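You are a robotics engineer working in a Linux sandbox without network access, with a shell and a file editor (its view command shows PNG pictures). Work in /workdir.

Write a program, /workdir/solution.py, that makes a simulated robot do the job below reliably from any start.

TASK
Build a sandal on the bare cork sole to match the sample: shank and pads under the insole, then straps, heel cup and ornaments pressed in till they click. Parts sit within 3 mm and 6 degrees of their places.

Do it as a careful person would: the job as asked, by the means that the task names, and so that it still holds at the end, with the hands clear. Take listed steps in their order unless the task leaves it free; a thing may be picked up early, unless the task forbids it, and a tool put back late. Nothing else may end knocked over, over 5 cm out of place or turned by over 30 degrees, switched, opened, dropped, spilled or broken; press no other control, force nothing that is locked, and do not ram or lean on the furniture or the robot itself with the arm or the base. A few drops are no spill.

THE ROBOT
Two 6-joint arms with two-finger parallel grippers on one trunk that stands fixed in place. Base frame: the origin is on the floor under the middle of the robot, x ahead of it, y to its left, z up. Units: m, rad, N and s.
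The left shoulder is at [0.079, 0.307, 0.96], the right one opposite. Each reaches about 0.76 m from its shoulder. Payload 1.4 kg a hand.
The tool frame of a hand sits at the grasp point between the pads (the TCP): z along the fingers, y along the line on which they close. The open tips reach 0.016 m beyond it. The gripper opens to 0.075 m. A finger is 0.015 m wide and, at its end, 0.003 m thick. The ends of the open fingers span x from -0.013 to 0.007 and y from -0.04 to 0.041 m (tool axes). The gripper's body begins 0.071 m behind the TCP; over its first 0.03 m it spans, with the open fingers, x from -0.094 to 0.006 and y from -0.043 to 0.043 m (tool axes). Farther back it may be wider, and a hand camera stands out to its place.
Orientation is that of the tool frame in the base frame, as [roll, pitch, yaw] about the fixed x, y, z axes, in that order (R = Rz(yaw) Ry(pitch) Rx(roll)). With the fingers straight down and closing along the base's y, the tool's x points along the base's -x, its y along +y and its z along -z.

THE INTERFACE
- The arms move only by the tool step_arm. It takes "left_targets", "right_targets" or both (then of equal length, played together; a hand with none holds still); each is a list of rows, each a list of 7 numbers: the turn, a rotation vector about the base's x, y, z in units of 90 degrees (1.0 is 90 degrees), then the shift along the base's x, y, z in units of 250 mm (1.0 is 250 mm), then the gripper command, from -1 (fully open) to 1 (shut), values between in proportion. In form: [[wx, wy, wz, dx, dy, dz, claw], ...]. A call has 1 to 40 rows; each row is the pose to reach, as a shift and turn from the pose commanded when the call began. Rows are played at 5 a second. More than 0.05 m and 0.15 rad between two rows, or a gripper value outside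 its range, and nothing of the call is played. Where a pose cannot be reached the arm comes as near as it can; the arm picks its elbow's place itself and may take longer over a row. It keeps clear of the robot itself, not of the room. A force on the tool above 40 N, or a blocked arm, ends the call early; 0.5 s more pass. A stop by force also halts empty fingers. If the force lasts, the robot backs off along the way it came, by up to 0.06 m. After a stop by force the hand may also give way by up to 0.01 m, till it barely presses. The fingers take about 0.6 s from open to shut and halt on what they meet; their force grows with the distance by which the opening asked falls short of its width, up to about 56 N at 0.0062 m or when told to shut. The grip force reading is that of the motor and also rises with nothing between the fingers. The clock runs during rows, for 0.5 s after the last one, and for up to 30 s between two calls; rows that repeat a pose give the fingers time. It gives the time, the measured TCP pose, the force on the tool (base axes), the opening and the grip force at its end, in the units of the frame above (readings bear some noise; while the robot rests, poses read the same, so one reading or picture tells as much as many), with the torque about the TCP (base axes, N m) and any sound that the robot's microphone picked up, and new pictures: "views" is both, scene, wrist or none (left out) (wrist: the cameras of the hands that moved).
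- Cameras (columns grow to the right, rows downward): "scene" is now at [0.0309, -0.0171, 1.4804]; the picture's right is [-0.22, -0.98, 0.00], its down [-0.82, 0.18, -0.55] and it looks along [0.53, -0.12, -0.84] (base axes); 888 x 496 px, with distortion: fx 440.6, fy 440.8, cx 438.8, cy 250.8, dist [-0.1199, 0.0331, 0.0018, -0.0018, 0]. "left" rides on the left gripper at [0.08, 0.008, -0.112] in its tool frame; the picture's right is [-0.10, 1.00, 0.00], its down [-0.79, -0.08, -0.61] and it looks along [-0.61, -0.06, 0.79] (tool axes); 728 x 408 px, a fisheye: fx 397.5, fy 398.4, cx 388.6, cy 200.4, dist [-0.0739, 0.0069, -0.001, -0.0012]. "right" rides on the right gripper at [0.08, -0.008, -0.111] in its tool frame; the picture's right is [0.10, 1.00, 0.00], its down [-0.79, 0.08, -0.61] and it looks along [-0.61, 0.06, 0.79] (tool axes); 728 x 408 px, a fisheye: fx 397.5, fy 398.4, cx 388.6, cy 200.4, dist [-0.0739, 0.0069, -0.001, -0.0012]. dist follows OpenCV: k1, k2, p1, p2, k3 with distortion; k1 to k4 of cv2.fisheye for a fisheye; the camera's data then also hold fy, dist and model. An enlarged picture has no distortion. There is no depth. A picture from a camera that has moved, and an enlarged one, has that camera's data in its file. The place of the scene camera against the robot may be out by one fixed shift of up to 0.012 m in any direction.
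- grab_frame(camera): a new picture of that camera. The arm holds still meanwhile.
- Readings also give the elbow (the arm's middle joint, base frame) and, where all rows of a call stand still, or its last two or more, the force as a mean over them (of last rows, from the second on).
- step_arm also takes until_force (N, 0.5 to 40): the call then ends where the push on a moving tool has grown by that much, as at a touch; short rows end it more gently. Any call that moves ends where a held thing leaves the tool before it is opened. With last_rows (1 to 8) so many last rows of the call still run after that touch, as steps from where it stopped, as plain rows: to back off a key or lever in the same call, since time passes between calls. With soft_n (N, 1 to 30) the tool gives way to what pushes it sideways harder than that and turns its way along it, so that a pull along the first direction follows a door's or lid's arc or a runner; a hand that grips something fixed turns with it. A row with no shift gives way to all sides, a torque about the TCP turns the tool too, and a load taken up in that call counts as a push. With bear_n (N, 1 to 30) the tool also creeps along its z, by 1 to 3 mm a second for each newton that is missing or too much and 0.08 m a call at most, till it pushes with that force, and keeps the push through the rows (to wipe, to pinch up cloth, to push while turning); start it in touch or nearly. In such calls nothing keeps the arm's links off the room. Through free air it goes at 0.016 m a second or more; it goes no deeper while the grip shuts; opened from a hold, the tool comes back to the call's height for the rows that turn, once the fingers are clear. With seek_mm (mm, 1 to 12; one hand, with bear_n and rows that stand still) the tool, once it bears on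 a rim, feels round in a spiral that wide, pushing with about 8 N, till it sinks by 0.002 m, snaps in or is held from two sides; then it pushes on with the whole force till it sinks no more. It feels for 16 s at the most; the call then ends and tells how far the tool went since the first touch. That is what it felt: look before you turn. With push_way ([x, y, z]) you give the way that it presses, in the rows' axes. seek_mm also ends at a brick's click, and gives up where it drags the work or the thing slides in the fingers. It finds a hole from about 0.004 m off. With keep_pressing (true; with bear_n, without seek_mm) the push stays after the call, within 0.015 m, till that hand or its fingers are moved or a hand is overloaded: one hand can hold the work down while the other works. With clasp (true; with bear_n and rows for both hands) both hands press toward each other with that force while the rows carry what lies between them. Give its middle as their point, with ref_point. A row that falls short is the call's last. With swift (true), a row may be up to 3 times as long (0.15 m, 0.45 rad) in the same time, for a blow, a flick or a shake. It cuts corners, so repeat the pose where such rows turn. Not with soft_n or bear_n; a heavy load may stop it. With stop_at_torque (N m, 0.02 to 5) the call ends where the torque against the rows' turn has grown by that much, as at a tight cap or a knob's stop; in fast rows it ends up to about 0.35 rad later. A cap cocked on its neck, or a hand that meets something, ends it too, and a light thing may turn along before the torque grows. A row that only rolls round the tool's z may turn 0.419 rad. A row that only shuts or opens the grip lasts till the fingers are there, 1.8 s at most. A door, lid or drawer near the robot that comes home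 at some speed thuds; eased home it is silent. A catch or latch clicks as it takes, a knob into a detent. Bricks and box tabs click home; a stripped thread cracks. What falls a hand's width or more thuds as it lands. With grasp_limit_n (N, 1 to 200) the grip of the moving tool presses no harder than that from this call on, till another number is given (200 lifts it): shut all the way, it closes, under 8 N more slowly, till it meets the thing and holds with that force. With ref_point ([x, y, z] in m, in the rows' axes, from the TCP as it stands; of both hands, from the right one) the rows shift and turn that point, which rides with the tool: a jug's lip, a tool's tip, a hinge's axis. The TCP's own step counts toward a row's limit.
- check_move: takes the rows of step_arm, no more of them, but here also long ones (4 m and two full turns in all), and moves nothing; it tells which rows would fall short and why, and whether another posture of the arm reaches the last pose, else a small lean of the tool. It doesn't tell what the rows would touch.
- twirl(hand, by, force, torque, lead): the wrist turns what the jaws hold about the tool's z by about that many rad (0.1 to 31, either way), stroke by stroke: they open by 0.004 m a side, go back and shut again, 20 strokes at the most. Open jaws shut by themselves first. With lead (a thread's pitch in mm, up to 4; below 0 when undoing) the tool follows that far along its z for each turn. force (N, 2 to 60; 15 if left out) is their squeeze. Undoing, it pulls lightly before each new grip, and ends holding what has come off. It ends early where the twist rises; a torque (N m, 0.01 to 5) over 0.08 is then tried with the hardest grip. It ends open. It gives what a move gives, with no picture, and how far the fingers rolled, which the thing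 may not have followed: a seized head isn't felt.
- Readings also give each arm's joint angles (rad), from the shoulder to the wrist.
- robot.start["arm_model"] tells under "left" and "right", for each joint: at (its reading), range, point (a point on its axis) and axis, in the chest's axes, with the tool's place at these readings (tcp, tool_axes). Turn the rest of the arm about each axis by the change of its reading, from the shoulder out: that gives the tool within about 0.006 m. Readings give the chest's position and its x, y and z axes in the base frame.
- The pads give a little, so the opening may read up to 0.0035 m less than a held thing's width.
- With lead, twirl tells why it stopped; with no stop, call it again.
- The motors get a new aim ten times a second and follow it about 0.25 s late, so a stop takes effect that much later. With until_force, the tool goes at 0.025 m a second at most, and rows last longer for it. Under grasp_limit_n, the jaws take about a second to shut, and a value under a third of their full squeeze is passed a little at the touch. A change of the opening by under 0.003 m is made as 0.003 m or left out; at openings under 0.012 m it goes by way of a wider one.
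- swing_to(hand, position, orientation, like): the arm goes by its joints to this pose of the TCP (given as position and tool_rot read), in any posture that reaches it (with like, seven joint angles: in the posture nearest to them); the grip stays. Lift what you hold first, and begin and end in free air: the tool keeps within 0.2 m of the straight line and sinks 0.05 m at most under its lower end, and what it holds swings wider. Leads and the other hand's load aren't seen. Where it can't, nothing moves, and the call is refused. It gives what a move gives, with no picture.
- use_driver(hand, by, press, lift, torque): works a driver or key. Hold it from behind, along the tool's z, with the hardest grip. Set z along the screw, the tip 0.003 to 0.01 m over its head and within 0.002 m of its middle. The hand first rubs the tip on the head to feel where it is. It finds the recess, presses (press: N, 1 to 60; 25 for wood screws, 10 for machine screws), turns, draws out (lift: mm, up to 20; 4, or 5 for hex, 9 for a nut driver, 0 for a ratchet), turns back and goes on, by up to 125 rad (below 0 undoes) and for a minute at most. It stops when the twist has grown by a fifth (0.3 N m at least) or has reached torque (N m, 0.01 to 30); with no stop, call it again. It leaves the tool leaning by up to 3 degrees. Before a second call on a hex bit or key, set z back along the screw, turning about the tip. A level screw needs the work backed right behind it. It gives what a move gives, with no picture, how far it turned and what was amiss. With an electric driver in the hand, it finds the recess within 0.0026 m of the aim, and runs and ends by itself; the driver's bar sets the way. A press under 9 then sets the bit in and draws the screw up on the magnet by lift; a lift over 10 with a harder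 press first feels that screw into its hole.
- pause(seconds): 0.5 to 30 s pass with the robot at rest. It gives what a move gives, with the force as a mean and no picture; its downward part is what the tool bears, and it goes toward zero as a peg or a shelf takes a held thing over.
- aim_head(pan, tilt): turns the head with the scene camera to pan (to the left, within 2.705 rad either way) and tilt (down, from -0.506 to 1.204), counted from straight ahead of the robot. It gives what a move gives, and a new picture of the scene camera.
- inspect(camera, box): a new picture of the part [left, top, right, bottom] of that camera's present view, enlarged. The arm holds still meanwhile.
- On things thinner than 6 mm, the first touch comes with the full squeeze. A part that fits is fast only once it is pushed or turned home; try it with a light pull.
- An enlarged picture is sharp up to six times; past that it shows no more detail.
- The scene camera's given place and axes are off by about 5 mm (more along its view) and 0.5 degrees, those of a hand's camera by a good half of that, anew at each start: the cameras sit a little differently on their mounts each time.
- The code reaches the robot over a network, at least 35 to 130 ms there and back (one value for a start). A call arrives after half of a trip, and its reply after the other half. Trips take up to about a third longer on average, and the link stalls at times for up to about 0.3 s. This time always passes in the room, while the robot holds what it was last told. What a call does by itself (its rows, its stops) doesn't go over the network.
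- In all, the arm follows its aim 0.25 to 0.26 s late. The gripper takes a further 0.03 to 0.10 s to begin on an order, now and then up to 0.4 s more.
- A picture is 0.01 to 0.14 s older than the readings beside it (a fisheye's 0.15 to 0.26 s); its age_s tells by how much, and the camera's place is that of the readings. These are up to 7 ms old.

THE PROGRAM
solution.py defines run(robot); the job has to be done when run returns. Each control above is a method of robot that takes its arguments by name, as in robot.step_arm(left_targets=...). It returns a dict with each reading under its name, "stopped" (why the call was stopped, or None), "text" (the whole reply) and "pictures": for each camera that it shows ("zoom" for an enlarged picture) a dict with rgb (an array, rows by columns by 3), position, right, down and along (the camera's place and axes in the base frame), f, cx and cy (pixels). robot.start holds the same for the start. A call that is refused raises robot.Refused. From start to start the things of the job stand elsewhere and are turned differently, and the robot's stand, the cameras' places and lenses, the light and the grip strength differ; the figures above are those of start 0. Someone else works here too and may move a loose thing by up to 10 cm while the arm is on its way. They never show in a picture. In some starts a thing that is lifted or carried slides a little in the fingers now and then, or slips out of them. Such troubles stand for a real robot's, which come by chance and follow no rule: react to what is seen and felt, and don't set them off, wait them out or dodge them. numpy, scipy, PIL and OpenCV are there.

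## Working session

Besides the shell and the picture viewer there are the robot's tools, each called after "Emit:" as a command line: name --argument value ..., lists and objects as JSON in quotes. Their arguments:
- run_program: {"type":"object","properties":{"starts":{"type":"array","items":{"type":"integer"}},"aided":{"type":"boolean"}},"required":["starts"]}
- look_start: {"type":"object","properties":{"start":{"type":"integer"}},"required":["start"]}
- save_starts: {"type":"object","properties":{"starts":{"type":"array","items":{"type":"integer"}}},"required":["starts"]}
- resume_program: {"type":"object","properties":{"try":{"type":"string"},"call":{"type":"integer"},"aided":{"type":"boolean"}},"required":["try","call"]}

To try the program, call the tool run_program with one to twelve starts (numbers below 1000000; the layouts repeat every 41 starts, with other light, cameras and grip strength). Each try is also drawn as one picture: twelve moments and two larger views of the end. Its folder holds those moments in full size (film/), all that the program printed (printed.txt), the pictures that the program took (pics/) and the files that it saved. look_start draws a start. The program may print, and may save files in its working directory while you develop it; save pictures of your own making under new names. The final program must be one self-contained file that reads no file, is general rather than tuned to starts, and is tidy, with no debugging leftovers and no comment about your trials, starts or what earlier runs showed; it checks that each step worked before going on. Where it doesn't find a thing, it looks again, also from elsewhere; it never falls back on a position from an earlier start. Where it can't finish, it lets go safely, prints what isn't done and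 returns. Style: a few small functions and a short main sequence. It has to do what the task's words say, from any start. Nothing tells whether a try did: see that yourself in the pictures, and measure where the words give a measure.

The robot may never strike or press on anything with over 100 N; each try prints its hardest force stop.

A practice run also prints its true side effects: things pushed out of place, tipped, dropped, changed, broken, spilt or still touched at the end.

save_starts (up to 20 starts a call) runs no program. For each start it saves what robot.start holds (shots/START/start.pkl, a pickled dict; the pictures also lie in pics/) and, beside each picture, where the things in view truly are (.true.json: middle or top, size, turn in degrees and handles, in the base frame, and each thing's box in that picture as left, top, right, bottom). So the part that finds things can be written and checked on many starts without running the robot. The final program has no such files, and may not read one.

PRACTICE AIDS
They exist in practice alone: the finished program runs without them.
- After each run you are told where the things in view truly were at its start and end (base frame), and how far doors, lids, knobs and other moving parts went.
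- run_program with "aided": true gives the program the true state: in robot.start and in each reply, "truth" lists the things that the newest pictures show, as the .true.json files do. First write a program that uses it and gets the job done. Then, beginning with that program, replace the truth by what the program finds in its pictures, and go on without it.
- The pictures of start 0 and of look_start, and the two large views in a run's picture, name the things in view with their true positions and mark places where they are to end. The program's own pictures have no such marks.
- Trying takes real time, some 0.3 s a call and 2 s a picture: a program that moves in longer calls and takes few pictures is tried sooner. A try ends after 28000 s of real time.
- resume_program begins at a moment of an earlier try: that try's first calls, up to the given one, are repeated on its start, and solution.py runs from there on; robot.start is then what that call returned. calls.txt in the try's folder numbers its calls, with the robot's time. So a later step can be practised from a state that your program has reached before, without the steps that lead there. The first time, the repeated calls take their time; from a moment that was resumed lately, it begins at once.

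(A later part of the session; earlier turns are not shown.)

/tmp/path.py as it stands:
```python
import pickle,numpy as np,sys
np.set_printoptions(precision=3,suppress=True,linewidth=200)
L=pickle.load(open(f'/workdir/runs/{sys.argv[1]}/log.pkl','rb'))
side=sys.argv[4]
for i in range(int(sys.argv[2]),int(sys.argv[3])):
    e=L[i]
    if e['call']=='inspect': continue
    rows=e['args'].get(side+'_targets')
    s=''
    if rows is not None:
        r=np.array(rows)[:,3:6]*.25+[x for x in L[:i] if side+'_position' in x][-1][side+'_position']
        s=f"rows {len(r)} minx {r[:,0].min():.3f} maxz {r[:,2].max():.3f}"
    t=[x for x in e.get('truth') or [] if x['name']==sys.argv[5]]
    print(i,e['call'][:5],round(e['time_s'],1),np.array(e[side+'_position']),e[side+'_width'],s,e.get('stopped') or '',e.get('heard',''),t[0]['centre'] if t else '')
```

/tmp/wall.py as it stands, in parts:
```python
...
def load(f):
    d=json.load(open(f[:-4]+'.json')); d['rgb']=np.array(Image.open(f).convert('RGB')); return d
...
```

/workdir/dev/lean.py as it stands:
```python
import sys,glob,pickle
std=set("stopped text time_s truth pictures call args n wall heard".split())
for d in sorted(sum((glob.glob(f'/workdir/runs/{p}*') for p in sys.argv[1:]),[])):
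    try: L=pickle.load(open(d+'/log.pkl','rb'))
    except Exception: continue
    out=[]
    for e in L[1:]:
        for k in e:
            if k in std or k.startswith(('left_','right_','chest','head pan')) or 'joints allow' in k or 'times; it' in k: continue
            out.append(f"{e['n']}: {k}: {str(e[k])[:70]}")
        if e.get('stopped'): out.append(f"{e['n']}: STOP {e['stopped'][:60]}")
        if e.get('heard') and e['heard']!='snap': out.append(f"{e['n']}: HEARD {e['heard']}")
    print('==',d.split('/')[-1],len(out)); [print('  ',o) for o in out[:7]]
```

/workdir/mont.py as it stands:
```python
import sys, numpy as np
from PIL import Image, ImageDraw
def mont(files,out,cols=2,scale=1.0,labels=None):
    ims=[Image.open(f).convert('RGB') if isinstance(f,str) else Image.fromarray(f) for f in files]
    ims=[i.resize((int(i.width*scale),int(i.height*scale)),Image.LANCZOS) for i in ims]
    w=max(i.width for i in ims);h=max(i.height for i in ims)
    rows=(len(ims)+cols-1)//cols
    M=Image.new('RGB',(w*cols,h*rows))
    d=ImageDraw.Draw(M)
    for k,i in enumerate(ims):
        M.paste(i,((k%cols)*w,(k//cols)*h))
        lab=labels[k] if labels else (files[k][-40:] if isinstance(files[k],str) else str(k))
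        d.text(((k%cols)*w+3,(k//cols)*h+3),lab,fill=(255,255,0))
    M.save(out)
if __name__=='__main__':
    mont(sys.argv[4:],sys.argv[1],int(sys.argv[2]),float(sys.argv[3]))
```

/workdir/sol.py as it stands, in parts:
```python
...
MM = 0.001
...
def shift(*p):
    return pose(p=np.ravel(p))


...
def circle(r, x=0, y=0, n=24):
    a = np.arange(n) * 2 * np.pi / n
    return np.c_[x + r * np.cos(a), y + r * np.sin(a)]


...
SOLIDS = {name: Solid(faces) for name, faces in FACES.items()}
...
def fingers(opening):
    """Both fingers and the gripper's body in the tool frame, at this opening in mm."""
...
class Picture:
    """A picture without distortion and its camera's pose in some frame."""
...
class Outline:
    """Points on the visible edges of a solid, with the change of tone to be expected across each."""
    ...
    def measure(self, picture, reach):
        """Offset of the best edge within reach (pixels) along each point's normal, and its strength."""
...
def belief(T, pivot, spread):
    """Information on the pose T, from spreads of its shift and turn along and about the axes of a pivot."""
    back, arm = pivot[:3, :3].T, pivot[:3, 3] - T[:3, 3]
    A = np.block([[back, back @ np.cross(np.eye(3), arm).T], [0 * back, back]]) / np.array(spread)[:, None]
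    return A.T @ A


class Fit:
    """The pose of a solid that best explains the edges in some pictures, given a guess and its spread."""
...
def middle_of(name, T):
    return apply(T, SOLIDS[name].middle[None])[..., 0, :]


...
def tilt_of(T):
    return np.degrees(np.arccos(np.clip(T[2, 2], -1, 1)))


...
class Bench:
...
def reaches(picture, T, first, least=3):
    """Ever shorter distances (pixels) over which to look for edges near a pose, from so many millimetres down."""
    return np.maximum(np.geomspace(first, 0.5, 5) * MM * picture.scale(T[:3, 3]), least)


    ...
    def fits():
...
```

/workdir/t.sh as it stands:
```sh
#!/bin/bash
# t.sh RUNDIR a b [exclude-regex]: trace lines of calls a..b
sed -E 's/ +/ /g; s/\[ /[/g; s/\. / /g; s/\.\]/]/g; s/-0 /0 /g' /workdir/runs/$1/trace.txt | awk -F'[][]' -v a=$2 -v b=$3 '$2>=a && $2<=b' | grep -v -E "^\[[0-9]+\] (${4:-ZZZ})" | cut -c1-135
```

```bash
cd /workdir; grep -n "CHECKPOINT\|WALL" runs/092_start194/trace.txt | tail -5 | cut -c1-80; a=$(grep "CHECKPOINT buckle" runs/092_start194/trace.txt | sed -E 's/\[([0-9]+)\].*/\1/'); ./t.sh 092_start194 $a 800 "sign|END" | head -100; python3 dev/lean.py 092 | grep -v "so far" | head -50
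```

```text
284:[403] CHECKPOINT instep strap t 810.8 wall 853
395:[546] CHECKPOINT heel cup t 1122.8 wall 1354
431:[582] CHECKPOINT small stud t 1194.2 wall 1441
471:[619] CHECKPOINT buckle t 1275.1 wall 1534
603:[772] WALL 1891 MB 517
[619] BUILT buckle TRUE [-0.6 0.1 1.1] yaw 0.0 tilt 0
[619] CHECKPOINT buckle t 1275.1 wall 1534
[621] evenness 0.6583526682134571 0.5172413793103448 2.8687712405068173
[621] large stud r q 0.66 n 356 [2 -0.2 0.4 0 -0.2 -0.1]
[623] evenness 0.4424242424242425 0.3506692160611855 4.108394976797075
[623] large stud r q 0.44 n 345 [5.7 1.4 -1.3 -0.2 -0.6 -0.3]
[626] felt large stud [1.5 0.6 1.4] [-5.8, 2.4, 1.6]
[629] at grasp [-0.4 -1.2 2.2 -0.3 0.7 -2.4]
[630] at grasp [1.3 -1.2 2.6 -2.6 -8.1 0.7]
[631] at grasp [-0.4 -0.4 2.5 -3.8 3.2 -1.3]
[632] at grasp [-0.2 -0.2 -1.5 1.8 -2.4 -3.1]
[633] at grasp [0.1 -0.2 -0.5 -1.1 -3.6 -0.3]
[634] gripped large stud 0.0 22.000000130503928 12.8
[634] TROUBLE the fingers missed the large stud
[640] stand r q 0.95 n 492 [0.5 -1.8 0.9 -0.2 0.2 -0.2]
[640] scan [69.4 -42 74 ] {'large stud': array([706., -418., 747])}
[642] evenness 0.5318642048838595 0.34449929478138236 7.512646667246163
[642] large stud r q 0.53 n 347 [2.9 3.8 0.4 25.6 -4.5 1.2]
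[644] large stud r q 0.37 n 339 [-3.8 -1 1.5 -26.4 4.9 -10.5]
[646] large stud r q 0.19 n 413 [-10.4 -9.9 -0.5 1.3 0.3 -0.4]
[646] TROUBLE the large stud is not where it was
[648] stand r q 0.96 n 492 [0.6 0.7 1.3 -0.1 0.2 0 ]
[648] scan [69.4 -41.9 74 ] {'large stud': array([707., -417., 747])}
[648] TROUBLE no hand can get at the large stud
[650] stand r q 0.96 n 492 [-0.7 0.2 0.9 -0.2 0.2 0 ]
[650] scan [69.4 -42.1 74 ] {'large stud': array([706., -417., 747])}
[650] TROUBLE no hand can get at the large stud
[652] stand r q 0.96 n 492 [-0.1 -0.4 1.1 -0.3 0.3 -0.1]
[652] scan [69.4 -42 74 ] {'large stud': array([706., -417., 747])}
[654] evenness 0.5069739235900547 0.337842525147416 7.297122978993066
[654] large stud r q 0.51 n 344 [2.5 3.8 -0.5 24.9 -5.9 1.6]
[656] large stud r q 0.14 n 337 [-3.1 2.6 -0.4 -0.1 0 1.4]
[656] TROUBLE the large stud is not where it was
[659] stand r q 0.97 n 471 [0.9 0 1.7 0.1 -0.5 0.2]
[659] scan [62.4 -36 74 ] {'large stud': array([708., -415., 747])}
[662] evenness 0.30517423442449837 0.5095812633073102 inf
[662] large stud r q 0.51 n 329 [-11 -14 -0.7 -0.8 -4.2 -135.4]
[664] large stud r q 0.19 n 412 [-3.6 3 0.4 3 0.5 -1.2]
[667] felt large stud [5.3 -1.9 3.2] [0.8, -1.1, 3.1]
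[670] at grasp [-0.5 0.6 2.1 1.6 2.5 0.6]
[671] at grasp [1.9 -0.8 2.4 -5.5 -6.6 -3.1]
[672] at grasp [-3.2 0.4 -3.7 1.5 11.3 1.9]
[673] TROUBLE something is in the way of the fingers
[675] stand r q 0.96 n 492 [-0.7 0.1 1 -0.1 0.3 -0.1]
[675] scan [69.4 -42.5 74 ] {'large stud': array([706., -417., 747])}
[675] TROUBLE no hand can get at the large stud
[677] stand r q 0.96 n 492 [-0.1 -0.1 0.7 -0.2 0.3 0 ]
[677] scan [69.4 -42 74 ] {'large stud': array([706., -417., 747])}
[677] TROUBLE no hand can get at the large stud
[679] stand r q 0.96 n 492 [-0.3 0.8 0.6 -0.2 0.3 0.1]
[679] scan [69.4 -42 74 ] {'large stud': array([705., -416., 747])}
[681] evenness 0.5337677725118483 0.3363537513591881 7.096109280454511
[681] large stud r q 0.53 n 347 [2.3 3.3 -0.2 23.8 -7.1 2.1]
[683] evenness 0.5113908872901679 0.20460526315789473 10.493558679576337
[683] large stud r q 0.51 n 345 [-0.7 -3.2 1.5 -24.8 5.5 -10.1]
[685] large stud r q 0.16 n 411 [-9 -7.8 -1.6 1.6 0.1 -0.4]
[687] large stud r q 0.19 n 412 [-3.7 -1.5 0.3 -0.2 1.4 -0.2]
[690] felt large stud [4.9 -0.9 3.1] [-1.1, 0.0, 1.9]
[693] at grasp [0.4 -0.2 1.1 3.3 -2.2 -2 ]
[694] gripped large stud 0.0 22.000000130503928 33.0
[694] TROUBLE the fingers missed the large stud
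[713] evenness 0.4665085951393005 0.3531645569620253 7.31285574326351
[713] large stud r q 0.47 n 355 [-0.9 -7.2 2.3 -21.4 0.2 -0.2]
[715] large stud r q 0.11 n 307 [-7.3 3 0.1 -2.4 3.5 -2.5]
[715] TROUBLE the large stud is not where it was
[717] stand r q 0.96 n 480 [-2.2 0.3 1.5 -0.1 0.2 0.2]
[717] scan [69.4 -42.4 74 ] {'large stud': array([711., -419., 747])}
[719] evenness 0.47741935483870973 0.19393730623492944 7.54255508406175
[719] large stud r q 0.48 n 355 [-2.1 -5.9 -0.5 6.6 -2.5 16.2]
[721] large stud r q 0.15 n 407 [-3.3 2.5 -1.5 -0.4 5.1 -2.1]
[721] TROUBLE the large stud is not where it was
[723] stand r q 0.96 n 477 [-0.3 -1 0.8 -0.2 0.4 -0.1]
[723] scan [69.4 -42.8 74 ] {'large stud': array([710., -420., 747])}
[725] evenness 0.15263605442176875 0.5293146160198184 inf
[725] large stud r q 0.53 n 167 [-28.3 -0.2 -12.6 24.6 5.9 -1 ]
[727] evenness 0.5141329258976318 0.4374999999999999 inf
[727] large stud r q 0.51 n 184 [2 8.3 5.4 -0.9 -21.5 0.4]
[730] evenness 0.44065656565656564 0.09514925373134327 inf
[730] large stud r q 0.44 n 225 [-7.9 -3.7 6.8 -16.2 24.1 -48 ]
[732] evenness 0.5840386940749701 0.5415254237288136 inf
[732] large stud r q 0.58 n 125 [-0.4 -3.3 10.1 0.7 173.3 0.5]
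[732] TROUBLE no hand can get at the large stud
[734] stand r q 0.96 n 459 [0.4 -1.1 -1.5 -1 -0.4 -0.1]
[734] scan [67.3 -42.2 74 ] {'large stud': array([709., -422., 747])}
[736] evenness 0.46848484848484856 0.2766581165262001 8.552017104380745
[736] large stud r q 0.47 n 345 [-2.7 -0.4 0.7 9.4 35.9 146.5]
[738] large stud r q 0.16 n 406 [-5.3 -0.2 -0.9 2.3 -0.2 -1.2]
[741] felt large stud [3.4 -3 2.4] [-0.4, 0.5, 0.9]
[744] at grasp [0.3 -0.6 3.4 1.6 1.5 -3.2]
[745] at grasp [1.4 0.2 2.6 -4.5 -7.7 1.8]
[746] at grasp [-0.2 0.5 0.8 2.6 0.9 2.8]
[747] gripped large stud 0.0 22.000000130503928 27.2
[747] TROUBLE the fingers missed the large stud
[753] stand r q 0.96 n 492 [-0.5 1.2 0.9 -0.2 0.3 0.2]
[753] scan [69.4 -42.1 74 ] {'large stud': array([719., -415., 751])}
[755] large stud r q 0.39 n 358 [-17.5 -3.3 -10.3 73.2 11.7 -123.2]
[757] large stud r q 0.17 n 402 [-4.4 3.3 0.8 0.7 2.6 -1 ]
[759] large stud r q 0.17 n 407 [-1.3 -3.2 1.1 -0.6 -1.2 0.5]
[762] felt large stud [1.7 -0.1 0.8] [-4.2, 0.9, 1.3]
[765] at grasp [0.2 1.4 0.3 1.9 -2.1 4.7]
== 092_start194 0
== 092_start196 8
   626: stopped in row 5 (right hand): the arm was blocked (hand on something outside); the commanded pose is
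   626: STOP stopped in row 5 (right hand): the arm was blocked (hand on 
== 092_start200 0
== 092_start202 0
== 092_start203 0
== 092_start204 2
   282: stopped in row 7 (right hand): the held thing left the tool; the commanded pose is now the measured o
   282: STOP stopped in row 7 (right hand): the held thing left the tool;
== 092_start235 138
   492: stopped in row 5 (left hand): the arm was blocked (hand on something outside); the commanded pose is
   492: STOP stopped in row 5 (left hand): the arm was blocked (hand on s
   493: stopped (left hand): the held thing left the tool; the commanded pose is now the measured o
   493: STOP stopped (left hand): the held thing left the tool; the comma
== 092_start40 0
```

```bash
cd /workdir; r=runs/092_start194; python3 mont.py /tmp/m.png 4 0.44 $r/f{0621,0623,0642,0644,0646,0654,0656,0664,0685,0687,0738,0757}_large_stud.jpg; python3 /tmp/path.py 092_start194 620 648 right "large dome stud" | cut -c1-120
```

```text
620 step_ 1282.0 [ 0.641 -0.426  0.828] 0.0598 rows 14 minx 0.519 maxz 0.895   [0.711, -0.421, 0.747]
622 step_ 1285.8 [ 0.683 -0.426  0.791] 0.0317 rows 7 minx 0.662 maxz 0.824   [0.711, -0.421, 0.747]
624 step_ 1291.8 [ 0.683 -0.426  0.79 ] 0.0317 rows 2 minx 0.683 maxz 0.791   [0.711, -0.421, 0.747]
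625 step_ 1294.2 [ 0.712 -0.422  0.761] 0.0317 rows 9 minx 0.690 maxz 0.786   [0.711, -0.421, 0.747]
626 step_ 1296.9 [ 0.714 -0.423  0.76 ] 0.0317 rows 10 minx 0.708 maxz 0.758   [0.711, -0.421, 0.747]
627 step_ 1298.7 [ 0.711 -0.423  0.764] 0.0317 rows 6 minx 0.714 maxz 0.781   [0.711, -0.421, 0.747]
628 step_ 1299.8 [ 0.711 -0.422  0.763] 0.0317 rows 2 minx 0.711 maxz 0.764   [0.711, -0.421, 0.747]
629 step_ 1301.5 [ 0.712 -0.422  0.763] 0.0317 rows 5 minx 0.711 maxz 0.773   [0.711, -0.421, 0.747]
630 step_ 1303.2 [ 0.711 -0.422  0.763] 0.0317 rows 5 minx 0.712 maxz 0.773   [0.711, -0.421, 0.747]
631 step_ 1305.0 [ 0.713 -0.423  0.763] 0.0317 rows 5 minx 0.711 maxz 0.773   [0.711, -0.421, 0.747]
632 step_ 1306.7 [ 0.712 -0.423  0.767] 0.0317 rows 5 minx 0.712 maxz 0.779   [0.711, -0.421, 0.747]
633 step_ 1308.4 [ 0.712 -0.423  0.766] 0.0317 rows 5 minx 0.712 maxz 0.778   [0.711, -0.421, 0.747]
634 step_ 1310.5 [ 0.712 -0.422  0.767] 0.0 rows 2 minx 0.712 maxz 0.766   [0.703, -0.414, 0.747]
635 step_ 1311.5 [ 0.712 -0.422  0.767] 0.0 rows 2 minx 0.712 maxz 0.767   [0.703, -0.414, 0.747]
636 step_ 1312.7 [ 0.712 -0.422  0.767] 0.0 rows 3 minx 0.713 maxz 0.768   [0.703, -0.414, 0.747]
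637 step_ 1314.0 [ 0.712 -0.422  0.767] 0.032 rows 2 minx 0.712 maxz 0.767   [0.703, -0.414, 0.747]
638 step_ 1316.0 [ 0.705 -0.421  0.789] 0.032 rows 7 minx 0.705 maxz 0.801   [0.703, -0.414, 0.747]
639 step_ 1320.8 [ 0.613 -0.413  0.914] 0.0749 rows 15 minx 0.610 maxz 0.922   [0.703, -0.414, 0.747]
641 step_ 1330.7 [ 0.635 -0.457  0.817] 0.0602 rows 19 minx 0.610 maxz 0.908   [0.703, -0.414, 0.747]
643 step_ 1339.1 [ 0.681 -0.407  0.793] 0.0326 rows 15 minx 0.633 maxz 0.842   [0.703, -0.414, 0.747]
645 step_ 1347.6 [ 0.67  -0.426  0.787] 0.0394 rows 13 minx 0.666 maxz 0.824   [0.703, -0.414, 0.747]
647 step_ 1357.2 [ 0.612 -0.412  0.914] 0.0746 rows 19 minx 0.612 maxz 0.920   [0.703, -0.414, 0.747]
```

View /tmp/m.png

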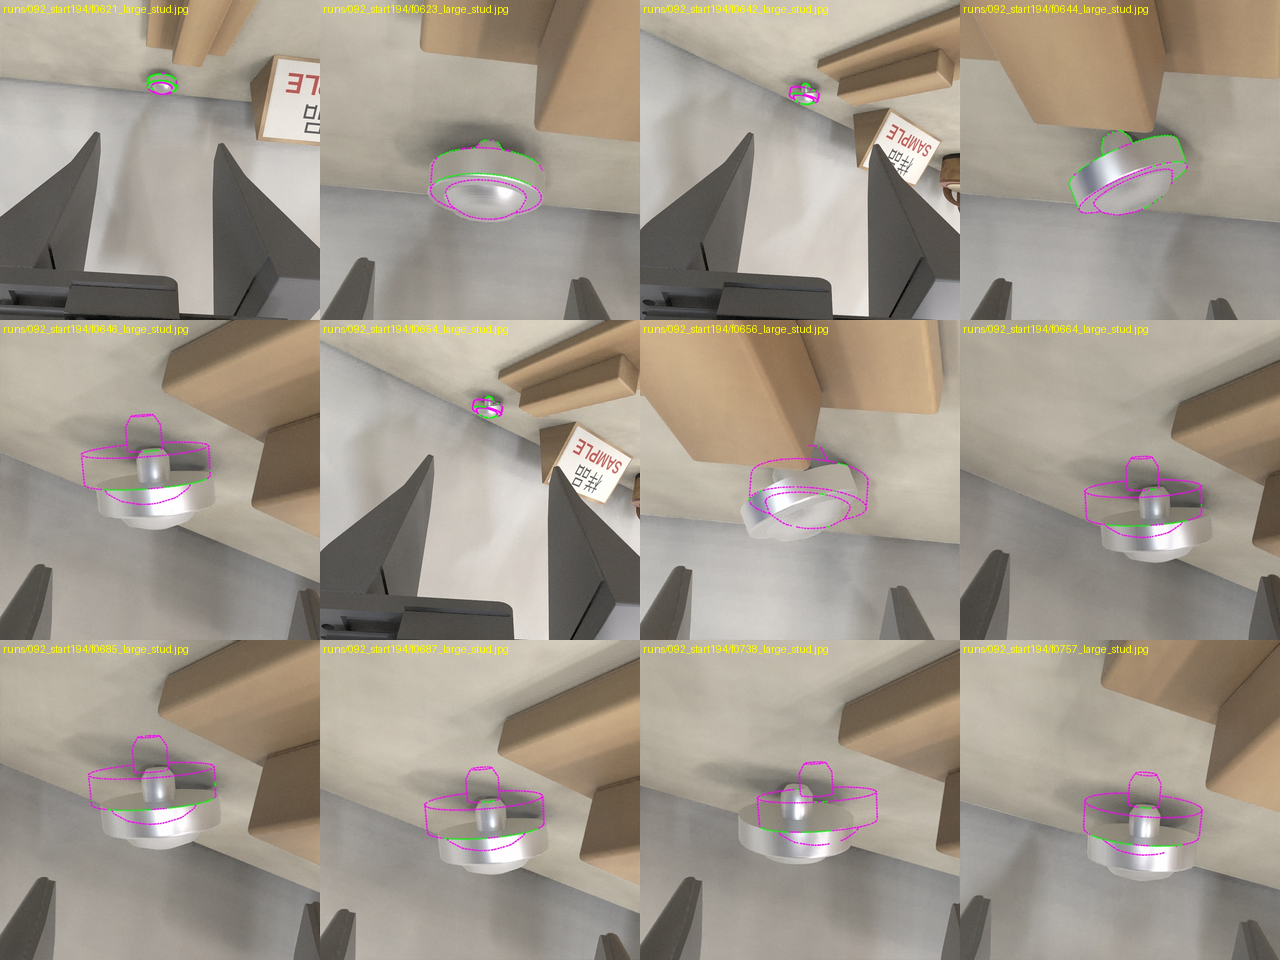

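```bash
cd /workdir; cat src/30_vision* | sed -n 1,260p | grep -v "^$" | awk '/^class Outline|^def swung|^class Fit|^def belief/{p=1} /^def top_view|^def raw_pixels/{p=0} p' | head -150; cat dev/tsilver.py | head -40; cat dev/replay.py | head -30
```

```text
class Outline:
    """Points on the visible edges of a solid, with the change of tone to be expected across each."""
    def __init__(self, picture, solid, T, others=(), count=400):
        view = inv(picture.T)
        local = view @ T
        front = ((inv(local)[:3, 3] - solid.anchor) * solid.normal).sum(1) > 0
        a, b = front[solid.sides.T]
        edges = np.flatnonzero((a != b) | (a & solid.sharp))
        ends = picture.pixels(apply(T, solid.ends[edges]))
        along = ends[:, 1] - ends[:, 0]
        shown = ((ends.max(1) > 0) & (ends.min(1) < picture.size)).all(1)
        run = np.r_[0, np.cumsum(np.minimum(np.linalg.norm(along, axis=1), 1000) * shown + 1e-9)]
        at = (np.arange(count) + (0.5 + 0.618 * np.arange(count)) % 1) / count * run[-1]
        k = np.maximum(np.searchsorted(run, at) - 1, 0)
        edge, part = edges[k], (at - run[k]) / (run[k + 1] - run[k])
        points = solid.ends[edge, 0] + part[:, None] * (solid.ends[edge, 1] - solid.ends[edge, 0])
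        depth, pixels = apply(local, points)[:, 2], picture.pixels(apply(T, points))
        normal = unit(along[k])[:, ::-1] * [1, -1]
        rays = (np.r_[pixels - 0.05 * normal, pixels + 0.05 * normal] - picture.centre) / picture.f
        z, face = solid.hit(local, rays)
        own = face >= 0
        material = np.where(own, solid.material[face], TABLE)
        for other, place in others:
            z2, face2 = other.hit(view @ place, rays)
            nearer = z2 < z
            z[nearer], material[nearer], own[nearer] = z2[nearer], other.material[face2[nearer]], False
        z, own, material, face = (v.reshape(2, -1) for v in (z, own, material, face))
        on = own & ((np.abs(z - depth) < 0.6 * MM) | (face[..., None] == solid.sides[edge]).any(-1))
        smooth = on.all(0) & (material[0] == material[1]) & (solid.normal[face].prod(0).sum(1) > 0.8)
        keep = on.any(0) & (on | (z > depth - 0.6 * MM)).all(0) & ~smooth
        keep &= picture.shows(apply(T, points), 3) & (depth > 0.02)
        self.edge, self.part, self.points, self.normal = edge[keep], part[keep], points[keep], normal[keep]
        self.pixels, self.material, self.on = pixels[keep], material[:, keep], on[:, keep]
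        self.change = TONES[self.material[1]] - TONES[self.material[0]]
        self.plain = np.linalg.norm(self.change, axis=1) < 0.05
        self.change[self.plain] = [0.1, 0, 0]
        self.spacing = run[-1] / count
    def strength(self, step):
        """How well steps of tone, one set for each point, agree with those expected: 0 to 1."""
        shape = (-1,) + (1,) * (step.ndim - 2)
        size = np.linalg.norm(self.change, axis=1).reshape(shape)
        seen = np.einsum("n...k,nk->n...", step, unit(self.change).astype(np.float32))
        seen = np.where(self.plain.reshape(shape), np.abs(step[..., 0]), seen)
        return np.maximum(seen, 0) / (np.abs(seen) + 0.25 * size + 0.03)
    def measure(self, picture, reach):
        """Offset of the best edge within reach (pixels) along each point's normal, and its strength."""
        blur = 0.8 if reach < 10 else 1.5
        stride = max(0.5, reach / 16)
        s = np.arange(-reach, reach + 0.01, stride)
        line = self.pixels[:, None] + s[:, None] * self.normal[:, None]
        n, t = self.normal[:, None], self.normal[:, None, ::-1] * [1, -1]
        step = sum(picture.read(line + 1.3 * blur * n + k * t, blur) - picture.read(line - 1.3 * blur * n + k * t, blur)
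                   for k in (-1.5, 0, 1.5)) / 3
        power = self.strength(step)
        peak = (power[:, 1:-1] >= power[:, :-2]) & (power[:, 1:-1] > power[:, 2:])
        best = np.argmax(peak * power[:, 1:-1] * (1 - 0.35 * (s[1:-1] / reach) ** 2), axis=1)
        rows = np.arange(len(best))
        a, b, c = (power[rows, best + i] for i in range(3))
        offset = s[best + 1] + stride * np.clip(0.5 * (a - c) / np.minimum(a - 2 * b + c, -1e-6), -1, 1)
        return offset, b * peak[rows, best]
def slopes(picture, outline, T):
    """Pixels by which each outline point moves along its normal for a nudge of the pose T."""
    world = apply(T, outline.points)
    local = (world - picture.T[:3, 3]) @ picture.T[:3, :3]
    n = outline.normal
    g = np.c_[n, -(n * local[:, :2]).sum(1) / local[:, 2]] * (picture.f / local[:, 2:]) @ picture.T[:3, :3].T
    return np.c_[g, np.cross(world - T[:3, 3], g)]
def slide(picture, outline, reach):
    """The shift in the picture, up to reach pixels, at which the outline fits best, and how well."""
    stride = max(1.5, reach / 20)
    s = np.arange(-reach, reach + 0.01, stride)
    grid = np.stack(np.meshgrid(s, s), -1).reshape(-1, 2)
    blur = round(0.7 * stride * 2) / 2
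    at, n = outline.pixels[:, None] + grid, 1.5 * blur * outline.normal[:, None]
    power = outline.strength(picture.read(at + n, blur) - picture.read(at - n, blur))
    weight = np.where(outline.plain, 0.3, 1.0)
    score = weight @ power / weight.sum() * (1 - 0.1 * (grid ** 2).sum(1) / reach ** 2)
    return grid[score.argmax()], score.max()
def swung(picture, solid, T, reach, others=()):
    """The pose T, swung about the camera by up to reach metres to where the solid's outline fits best."""
    outline = Outline(picture, solid, T, others, 250)
    if len(outline.points) < 15:
        return T
    eye, middle = picture.T[:3, 3], apply(T, outline.points).mean(0)
    step = picture.T[:3, :2] @ slide(picture, outline, reach * picture.scale(middle))[0] / picture.scale(middle)
    R = Rotation.align_vectors([middle + step - eye], [middle - eye])[0].as_matrix()
    return pose(R, eye - R @ eye) @ T
def belief(T, pivot, spread):
    """Information on the pose T, from spreads of its shift and turn along and about the axes of a pivot."""
    back, arm = pivot[:3, :3].T, pivot[:3, 3] - T[:3, 3]
    A = np.block([[back, back @ np.cross(np.eye(3), arm).T], [0 * back, back]]) / np.array(spread)[:, None]
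    return A.T @ A
class Fit:
    """The pose of a solid that best explains the edges in some pictures, given a guess and its spread."""
    def __init__(self, views, solid, guess, spread, reaches=(16, 8, 4, 3), start=None, count=500):
        self.T = guess if start is None else start
        prior = np.diag(1 / np.square(spread)) if np.ndim(spread) == 1 else spread
        self.quality, self.info, self.seen = 0.0, prior, 0
        for reach in reaches:
            outlines = [(p, Outline(p, solid, self.T, others, count)) for p, others in views]
            outlines = [(p, o) for p, o in outlines if len(o.points)]
            if sum(len(o.points) for _, o in outlines) < 15:
                self.quality = 0.0
                return
            J = np.concatenate([slopes(p, o, self.T) for p, o in outlines])
            offset, power = np.concatenate([o.measure(p, reach) for p, o in outlines], axis=1)
            plain = np.concatenate([o.plain for _, o in outlines])
            density = np.concatenate([np.full(len(o.points), min(1, o.spacing / 12)) for _, o in outlines])
            trust = np.clip(power / 0.6, 0, 1) ** 2 * np.where(plain, 0.3, 1) * density
            d, pull = np.zeros(6), gap(guess, self.T)
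            for scale in reach * np.geomspace(0.6, 0.2, 6):
                w = trust / (1 + ((offset - J @ d) / scale) ** 2) ** 2 / (0.7 * scale) ** 2
                self.info = J.T @ (w[:, None] * J) + prior
                d = np.linalg.solve(self.info, J.T @ (w * offset) + prior @ pull)
            self.T = nudged(self.T, d)
            good = (np.abs(offset - J @ d) < reach / 2) & (power > 0.3)
            self.quality, self.seen = np.average(good, weights=np.where(plain, 0.1, 1)), len(good)
import sys,glob,pickle,re; sys.path[:0]=['/workdir','/workdir/dev']
import numpy as np
from sol import *
rows=[]
for d in sorted(glob.glob('/workdir/runs/07[5-9]*')+glob.glob('/workdir/runs/08*')):
    try: F=pickle.load(open(d+'/fits.pkl','rb'))
    except Exception: continue
    Q={(int(m[1]),m[2]):float(m[3]) for m in re.finditer(r'(?m)^\[(\d+)\] ((?:hold )?large stud) . q (\S+)',open(d+'/trace.txt').read())}
    for f in F:
        if (f[0],f[1]) in Q:
            ray=f[2]['T'][:3,3]-f[3][:3,3]
            if np.linalg.norm(ray)<0.2: rows.append((f[1]=='large stud',np.degrees(np.arccos(unit(ray)@f[3][:3,2])),Q[f[0],f[1]],'143' in d))
R=np.array(rows)
for k in (1,0):
  for a in range(0,180,10):
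    s=R[(R[:,0]==k)&(R[:,1]>=a)&(R[:,1]<a+10)]
    if len(s): print('watch' if k else 'hold',a,len(s),np.percentile(s[:,2],[0,10,50]).round(2),int(s[:,3].sum()))
from harness import *
class Done(BaseException): pass
class Replay:
    class Refused(Exception): pass
    def __init__(s,run): s.L=pickle.load(open(f'/workdir/runs/{run}/log.pkl','rb')); s.start=s.L[0]; s.i=0
    def __getattr__(s,name):
        def f(**k):
            s.i+=1
            if s.i>=len(s.L): raise Done
            assert s.L[s.i]['call']==name,(s.i,name,s.L[s.i]['call']); return s.L[s.i]
        return f
```

```bash
cd /workdir; for f in runs/0{75,78,79,8,9}*/trace.txt; do awk -v f=$(basename $(dirname $f)) '/felt (small|large) stud/{ft=$0} /gripped (small|large) stud/{ if ($5+0<5) print f, ft, "MISS"; n++ } /TROUBLE something is in the way/{ if (ft!="") print f, ft, "WAY"} END{}' $f; done | sed -E 's/ +/ /g' | cut -c1-110; grep -h "gripped .* stud" runs/0{75,78,79,8,9}*/trace.txt | wc -l
```

```text
080_start110 [455] felt small stud [1.1 0.5 1.2] [-2.4, 0.1, 5.2] MISS
092_start194 [626] felt large stud [1.5 0.6 1.4] [-5.8, 2.4, 1.6] MISS
092_start194 [667] felt large stud [ 5.3 -1.9 3.2] [0.8, -1.1, 3.1] WAY
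092_start194 [690] felt large stud [ 4.9 -0.9 3.1] [-1.1, 0.0, 1.9] MISS
092_start194 [741] felt large stud [ 3.4 -3. 2.4] [-0.4, 0.5, 0.9] MISS
092_start194 [762] felt large stud [ 1.7 -0.1 0.8] [-4.2, 0.9, 1.3] MISS
092_start204 [520] felt large stud [ 1.5 0.2 -0.1] [-0.3, 1.4, 0.3] WAY
092_start235 [625] felt large stud [ 2.1 -0.3 4. ] [1.9, -0.1, 1.6] MISS
156
```

```bash
cd /workdir; cat > dev/tsil2.py <<'E'
import sys,pickle,time; sys.path[:0]=['/workdir','/workdir/dev']
from sol import *
from mont import mont
np.set_printoptions(precision=1,suppress=True,linewidth=200)
run=sys.argv[1]
L=pickle.load(open(f'/workdir/runs/{run}/log.pkl','rb')); F=pickle.load(open(f'/workdir/runs/{run}/fits.pkl','rb'))
name='large stud'; solid=SOLIDS[name]; ims=[]
def draw(p,T,others):
    o=Outline(p,solid,T,others,700); im=(255*(p.rgb/255.)**.7).astype(np.uint8); off,pw=o.measure(p,3)
    for x,u,b in zip(o.pixels,off,pw): cv2.circle(im,tuple((x*16).astype(int)),16,(0,255,0) if abs(u)<1.5 and b>.3 else (255,0,255),-1,cv2.LINE_AA,4)
    return im
for n,what,pd,T1,T0,tool,width in F:
    if what==name and n in map(int,sys.argv[2:]):
        p=Picture(L[n]['pictures']['zoom'],pd['T']); others=[(fingers(round(width,1)),tool)]
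        t=[x for e in L[:n+1] for x in e.get('truth') or [] if x['name']=='large dome stud'][-1]
        res=[]; t0=time.time(); own=middle_of(name,T0)
        for a,b in itertools.product((-4,-2,0,2,4),(-4,-2,0,2,4)):
            S=shift(p.T[:3,:2]@[a,b]*MM)@T0
            f=Fit([(p,others)],solid,T0,belief(T0,shift(own),[.01,.01,.002,.1,.1,.1]),reaches(p,T0,2,5),S); res.append((f.quality,a,b,f.T))
        res.sort(key=lambda r:-r[0])
        print(n,'true',t['centre'],t['tilt'],'prior',own*1e3,'fit',middle_of(name,T1)*1e3,round(time.time()-t0,1),'s')
        for q,a,b,T in res[:3]: print('    ',round(q,2),a,b,middle_of(name,T)*1e3,round(tilt_of(T)))
        ims+=[draw(p,T0,others),draw(p,res[0][3],others)]
mont(ims,'/tmp/m.png',6,0.3)
E
python3 dev/tsil2.py 092_start194 623 646 656 664 685 687 715 738 757
```

```text
Traceback (most recent call last):
  File "/workdir/dev/tsil2.py", line 19, in <module>
    f=Fit([(p,others)],solid,T0,belief(T0,shift(own),[.01,.01,.002,.1,.1,.1]),reaches(p,T0,2,5),S); res.append((f.quality,a,b,f.T))
  File "/workdir/sol.py", line 599, in __init__
    outlines = [(p, Outline(p, solid, self.T, others, count)) for p, others in views]
                    ~~~~~~~^^^^^^^^^^^^^^^^^^^^^^^^^^^^^^^^^
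  File "/workdir/sol.py", line 497, in __init__
    shown = ((ends.max(1) > 0) & (ends.min(1) < picture.size)).all(1)
                                  ^^^^^^^^^^^^^^^^^^^^^^^^^^
ValueError: operands could not be broadcast together with shapes (99,2) (0,) 
```

View /tmp/m.png

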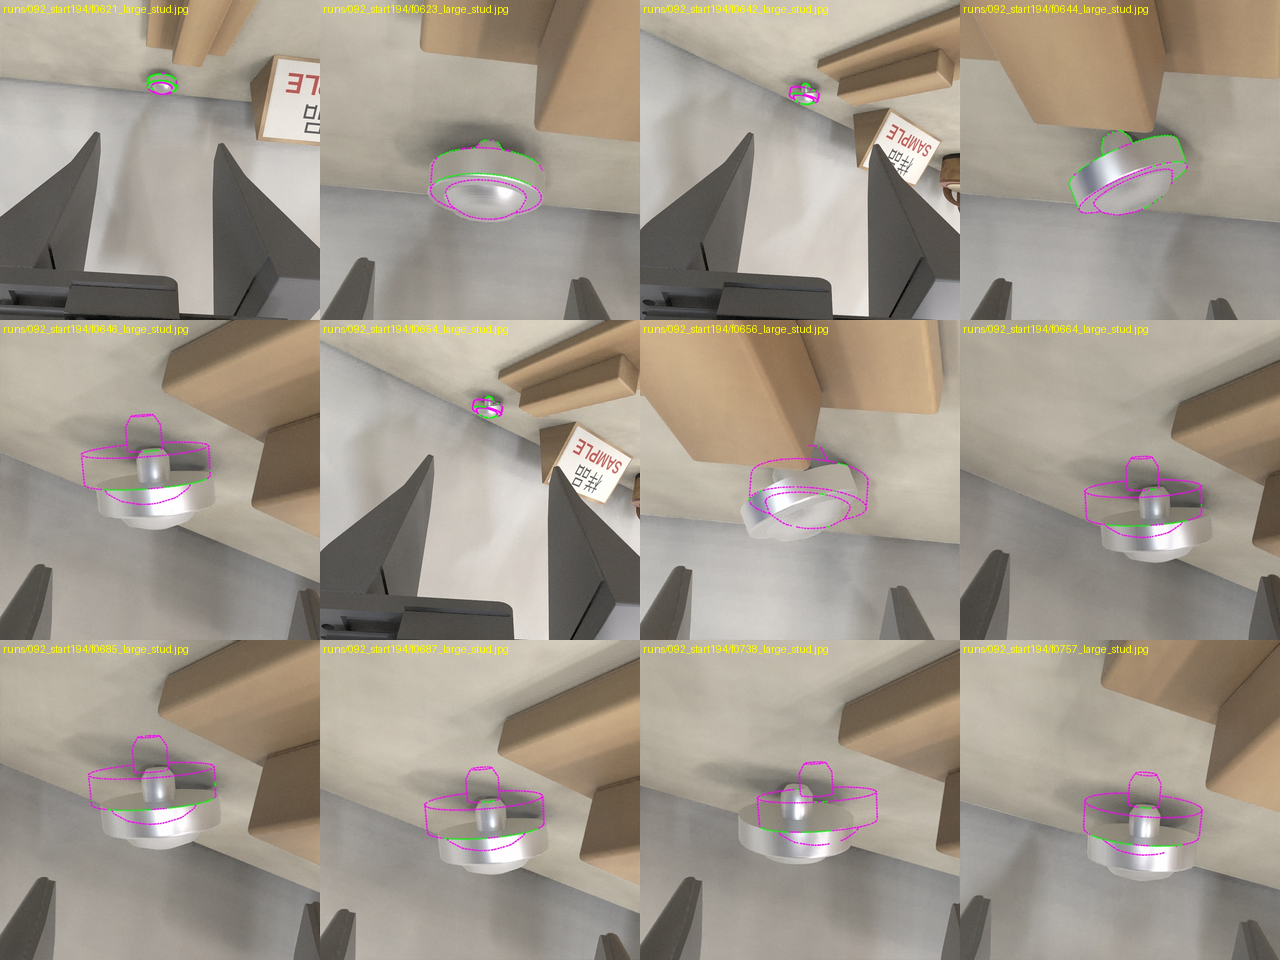

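```bash
cd /workdir; cat dev/logrig.py; sed -n 1,14p dev/tstudhold3.py | cut -c1-220
```

```text
import sys,time,pickle; sys.path[:0]=['/workdir','/workdir/dev']
import numpy as np
np.set_printoptions(precision=2,suppress=True,linewidth=200)
class Logged:
    """wraps robot; keeps every call"""
    def __init__(s,robot):
        s._r=robot; s.start=robot.start; s.Refused=robot.Refused; s.log=[dict(robot.start,n=0,call='start',args={})]; s.notes=[]
    def __getattr__(s,name):
        def f(**k):
            t=time.time(); r=getattr(s._r,name)(**k)
            e={kk:v for kk,v in r.items() if kk!='arm_model'}; e.update(call=name,args=k,n=len(s.log),wall=time.time()-t); s.pack(e); s.log.append(e); return r
        return f
    def pack(s,e):
        import cv2
        if e.get('pictures'): e['pictures']={k:v if v['rgb'] is None else dict(v,rgb=None,jpg=cv2.imencode('.jpg',np.asarray(v['rgb']),[1,97,cv2.IMWRITE_JPEG_SAMPLING_FACTOR,cv2.IMWRITE_JPEG_SAMPLING_FACTOR_444])[1]) for k,v in e['pictures'].items()}
    def save(s):
        s.pack(s.log[0]); pickle.dump(s.log,open('log.pkl','wb'))
from pic import *
import pic as P, os
from multiprocessing import Pool
def one(run):
    L,F=load(run); out=[]; prev=None
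    for f in F:
        n,what=f[:2]
        if what.startswith('hold') and 'stud' in what and (prev is None or not prev[1].startswith('hold') and 'stud' in prev[1]):
            name=what[5:]; p,_=pic(run,n,what); T,tool,width=f[4:7]
            tr=[t for t in L[n].get('truth') or [] if t['name'].startswith(name[:5]) and 'stud' in t['name']]
            if tr:
                import sol, types
                got=[]; sol.trace=lambda w,h,p,s,fit,*a: got.append(fit)
                hand=types.SimpleNamespace(held=name,tool=tool,hold=inv(tool)@T,look=lambda pts:p,grasp=types.SimpleNamespace(final=True),failed=[])
```

```bash
cd /workdir; sed -i "s/p=Picture(L\[n\]\['pictures'\]\['zoom'\],pd\['T'\])/z=L[n]['pictures']['zoom']; p=Picture(dict(z,rgb=cv2.imdecode(z['jpg'],1)),pd['T'])/" dev/tsil2.py; python3 dev/tsil2.py 092_start194 623 646 656 664 685 687 715 738 757; cp /tmp/m.png /tmp/m2.png
```

```text
623 true [0.711, -0.421, 0.747] 0 prior [ 715.1 -422.4  747.6] fit [ 720.8 -421.   746.3] 1.4 s
     0.5 2 0 [ 715.6 -421.3  748.6] 2
     0.49 -2 2 [ 714.3 -421.6  749.2] 3
     0.48 0 0 [ 713.9 -421.5  749.4] 3
646 true [0.703, -0.414, 0.747] 32 prior [ 705.1 -415.1  749.1] fit [ 694.7 -425.2  748.7] 1.2 s
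     0.2 -4 -4 [ 694.5 -425.1  748.6] 32
     0.19 -4 2 [ 709.9 -416.5  750.1] 26
     0.19 -4 0 [ 709.9 -416.5  750.1] 26
656 true [0.703, -0.414, 0.747] 32 prior [ 707.3 -416.   747.8] fit [ 704.2 -413.4  747.4] 1.3 s
     0.23 4 4 [ 716.3 -413.2  749. ] 16
     0.2 -4 -4 [ 694.2 -417.8  747.1] 11
     0.19 2 -4 [ 697.3 -414.4  747.6] 2
664 true [0.703, -0.414, 0.747] 32 prior [ 702.6 -424.4  746.4] fit [ 699.2 -421.7  746.9] 1.4 s
     0.19 4 0 [ 699.  -421.8  747.1] 32
     0.19 4 2 [ 699.1 -421.8  747. ] 32
     0.18 0 2 [ 705.8 -421.5  746.7] 27
685 true [0.703, -0.414, 0.747] 32 prior [ 706.7 -415.7  748.5] fit [ 697.7 -423.6  747. ] 1.4 s
     0.17 -4 2 [ 714.6 -415.7  749. ] 26
     0.16 0 -2 [ 703.6 -418.8  747.3] 25
     0.15 -2 -2 [ 701.8 -419.8  747.8] 25
687 true [0.703, -0.414, 0.747] 32 prior [ 697.7 -423.6  747. ] fit [ 694.2 -425.1  747.2] 1.2 s
     0.21 4 0 [ 692.7 -424.1  746.9] 33
     0.19 0 0 [ 694.8 -424.7  746.9] 32
     0.18 2 -2 [ 694.8 -424.7  746.9] 32
715 true [0.708, -0.418, 0.747] 31 prior [ 708.1 -421.8  749. ] fit [ 701.4 -418.4  749. ] 1.2 s
     0.24 -2 0 [ 707.8 -422.   747.8] 21
     0.19 -4 0 [ 706.  -424.7  748.9] 26
     0.19 2 0 [ 705.8 -421.2  749.8] 20
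738 true [0.708, -0.418, 0.747] 31 prior [ 707.6 -419.4  747.1] fit [ 702.3 -419.9  746.3] 1.3 s
     0.18 -4 0 [ 711.  -421.9  747.8] 20
     0.16 0 -4 [ 704.  -422.8  745.9] 29
     0.16 -2 -4 [ 702.  -424.9  746.6] 29
757 true [0.716, -0.411, 0.747] 32 prior [ 712.3 -417.9  746.8] fit [ 708.2 -414.8  747.5] 1.4 s
     0.19 -4 0 [ 713.8 -421.1  747.4] 27
     0.17 -4 2 [ 714.4 -420.9  747.2] 27
     0.17 4 0 [ 708.2 -415.   747.6] 33
```

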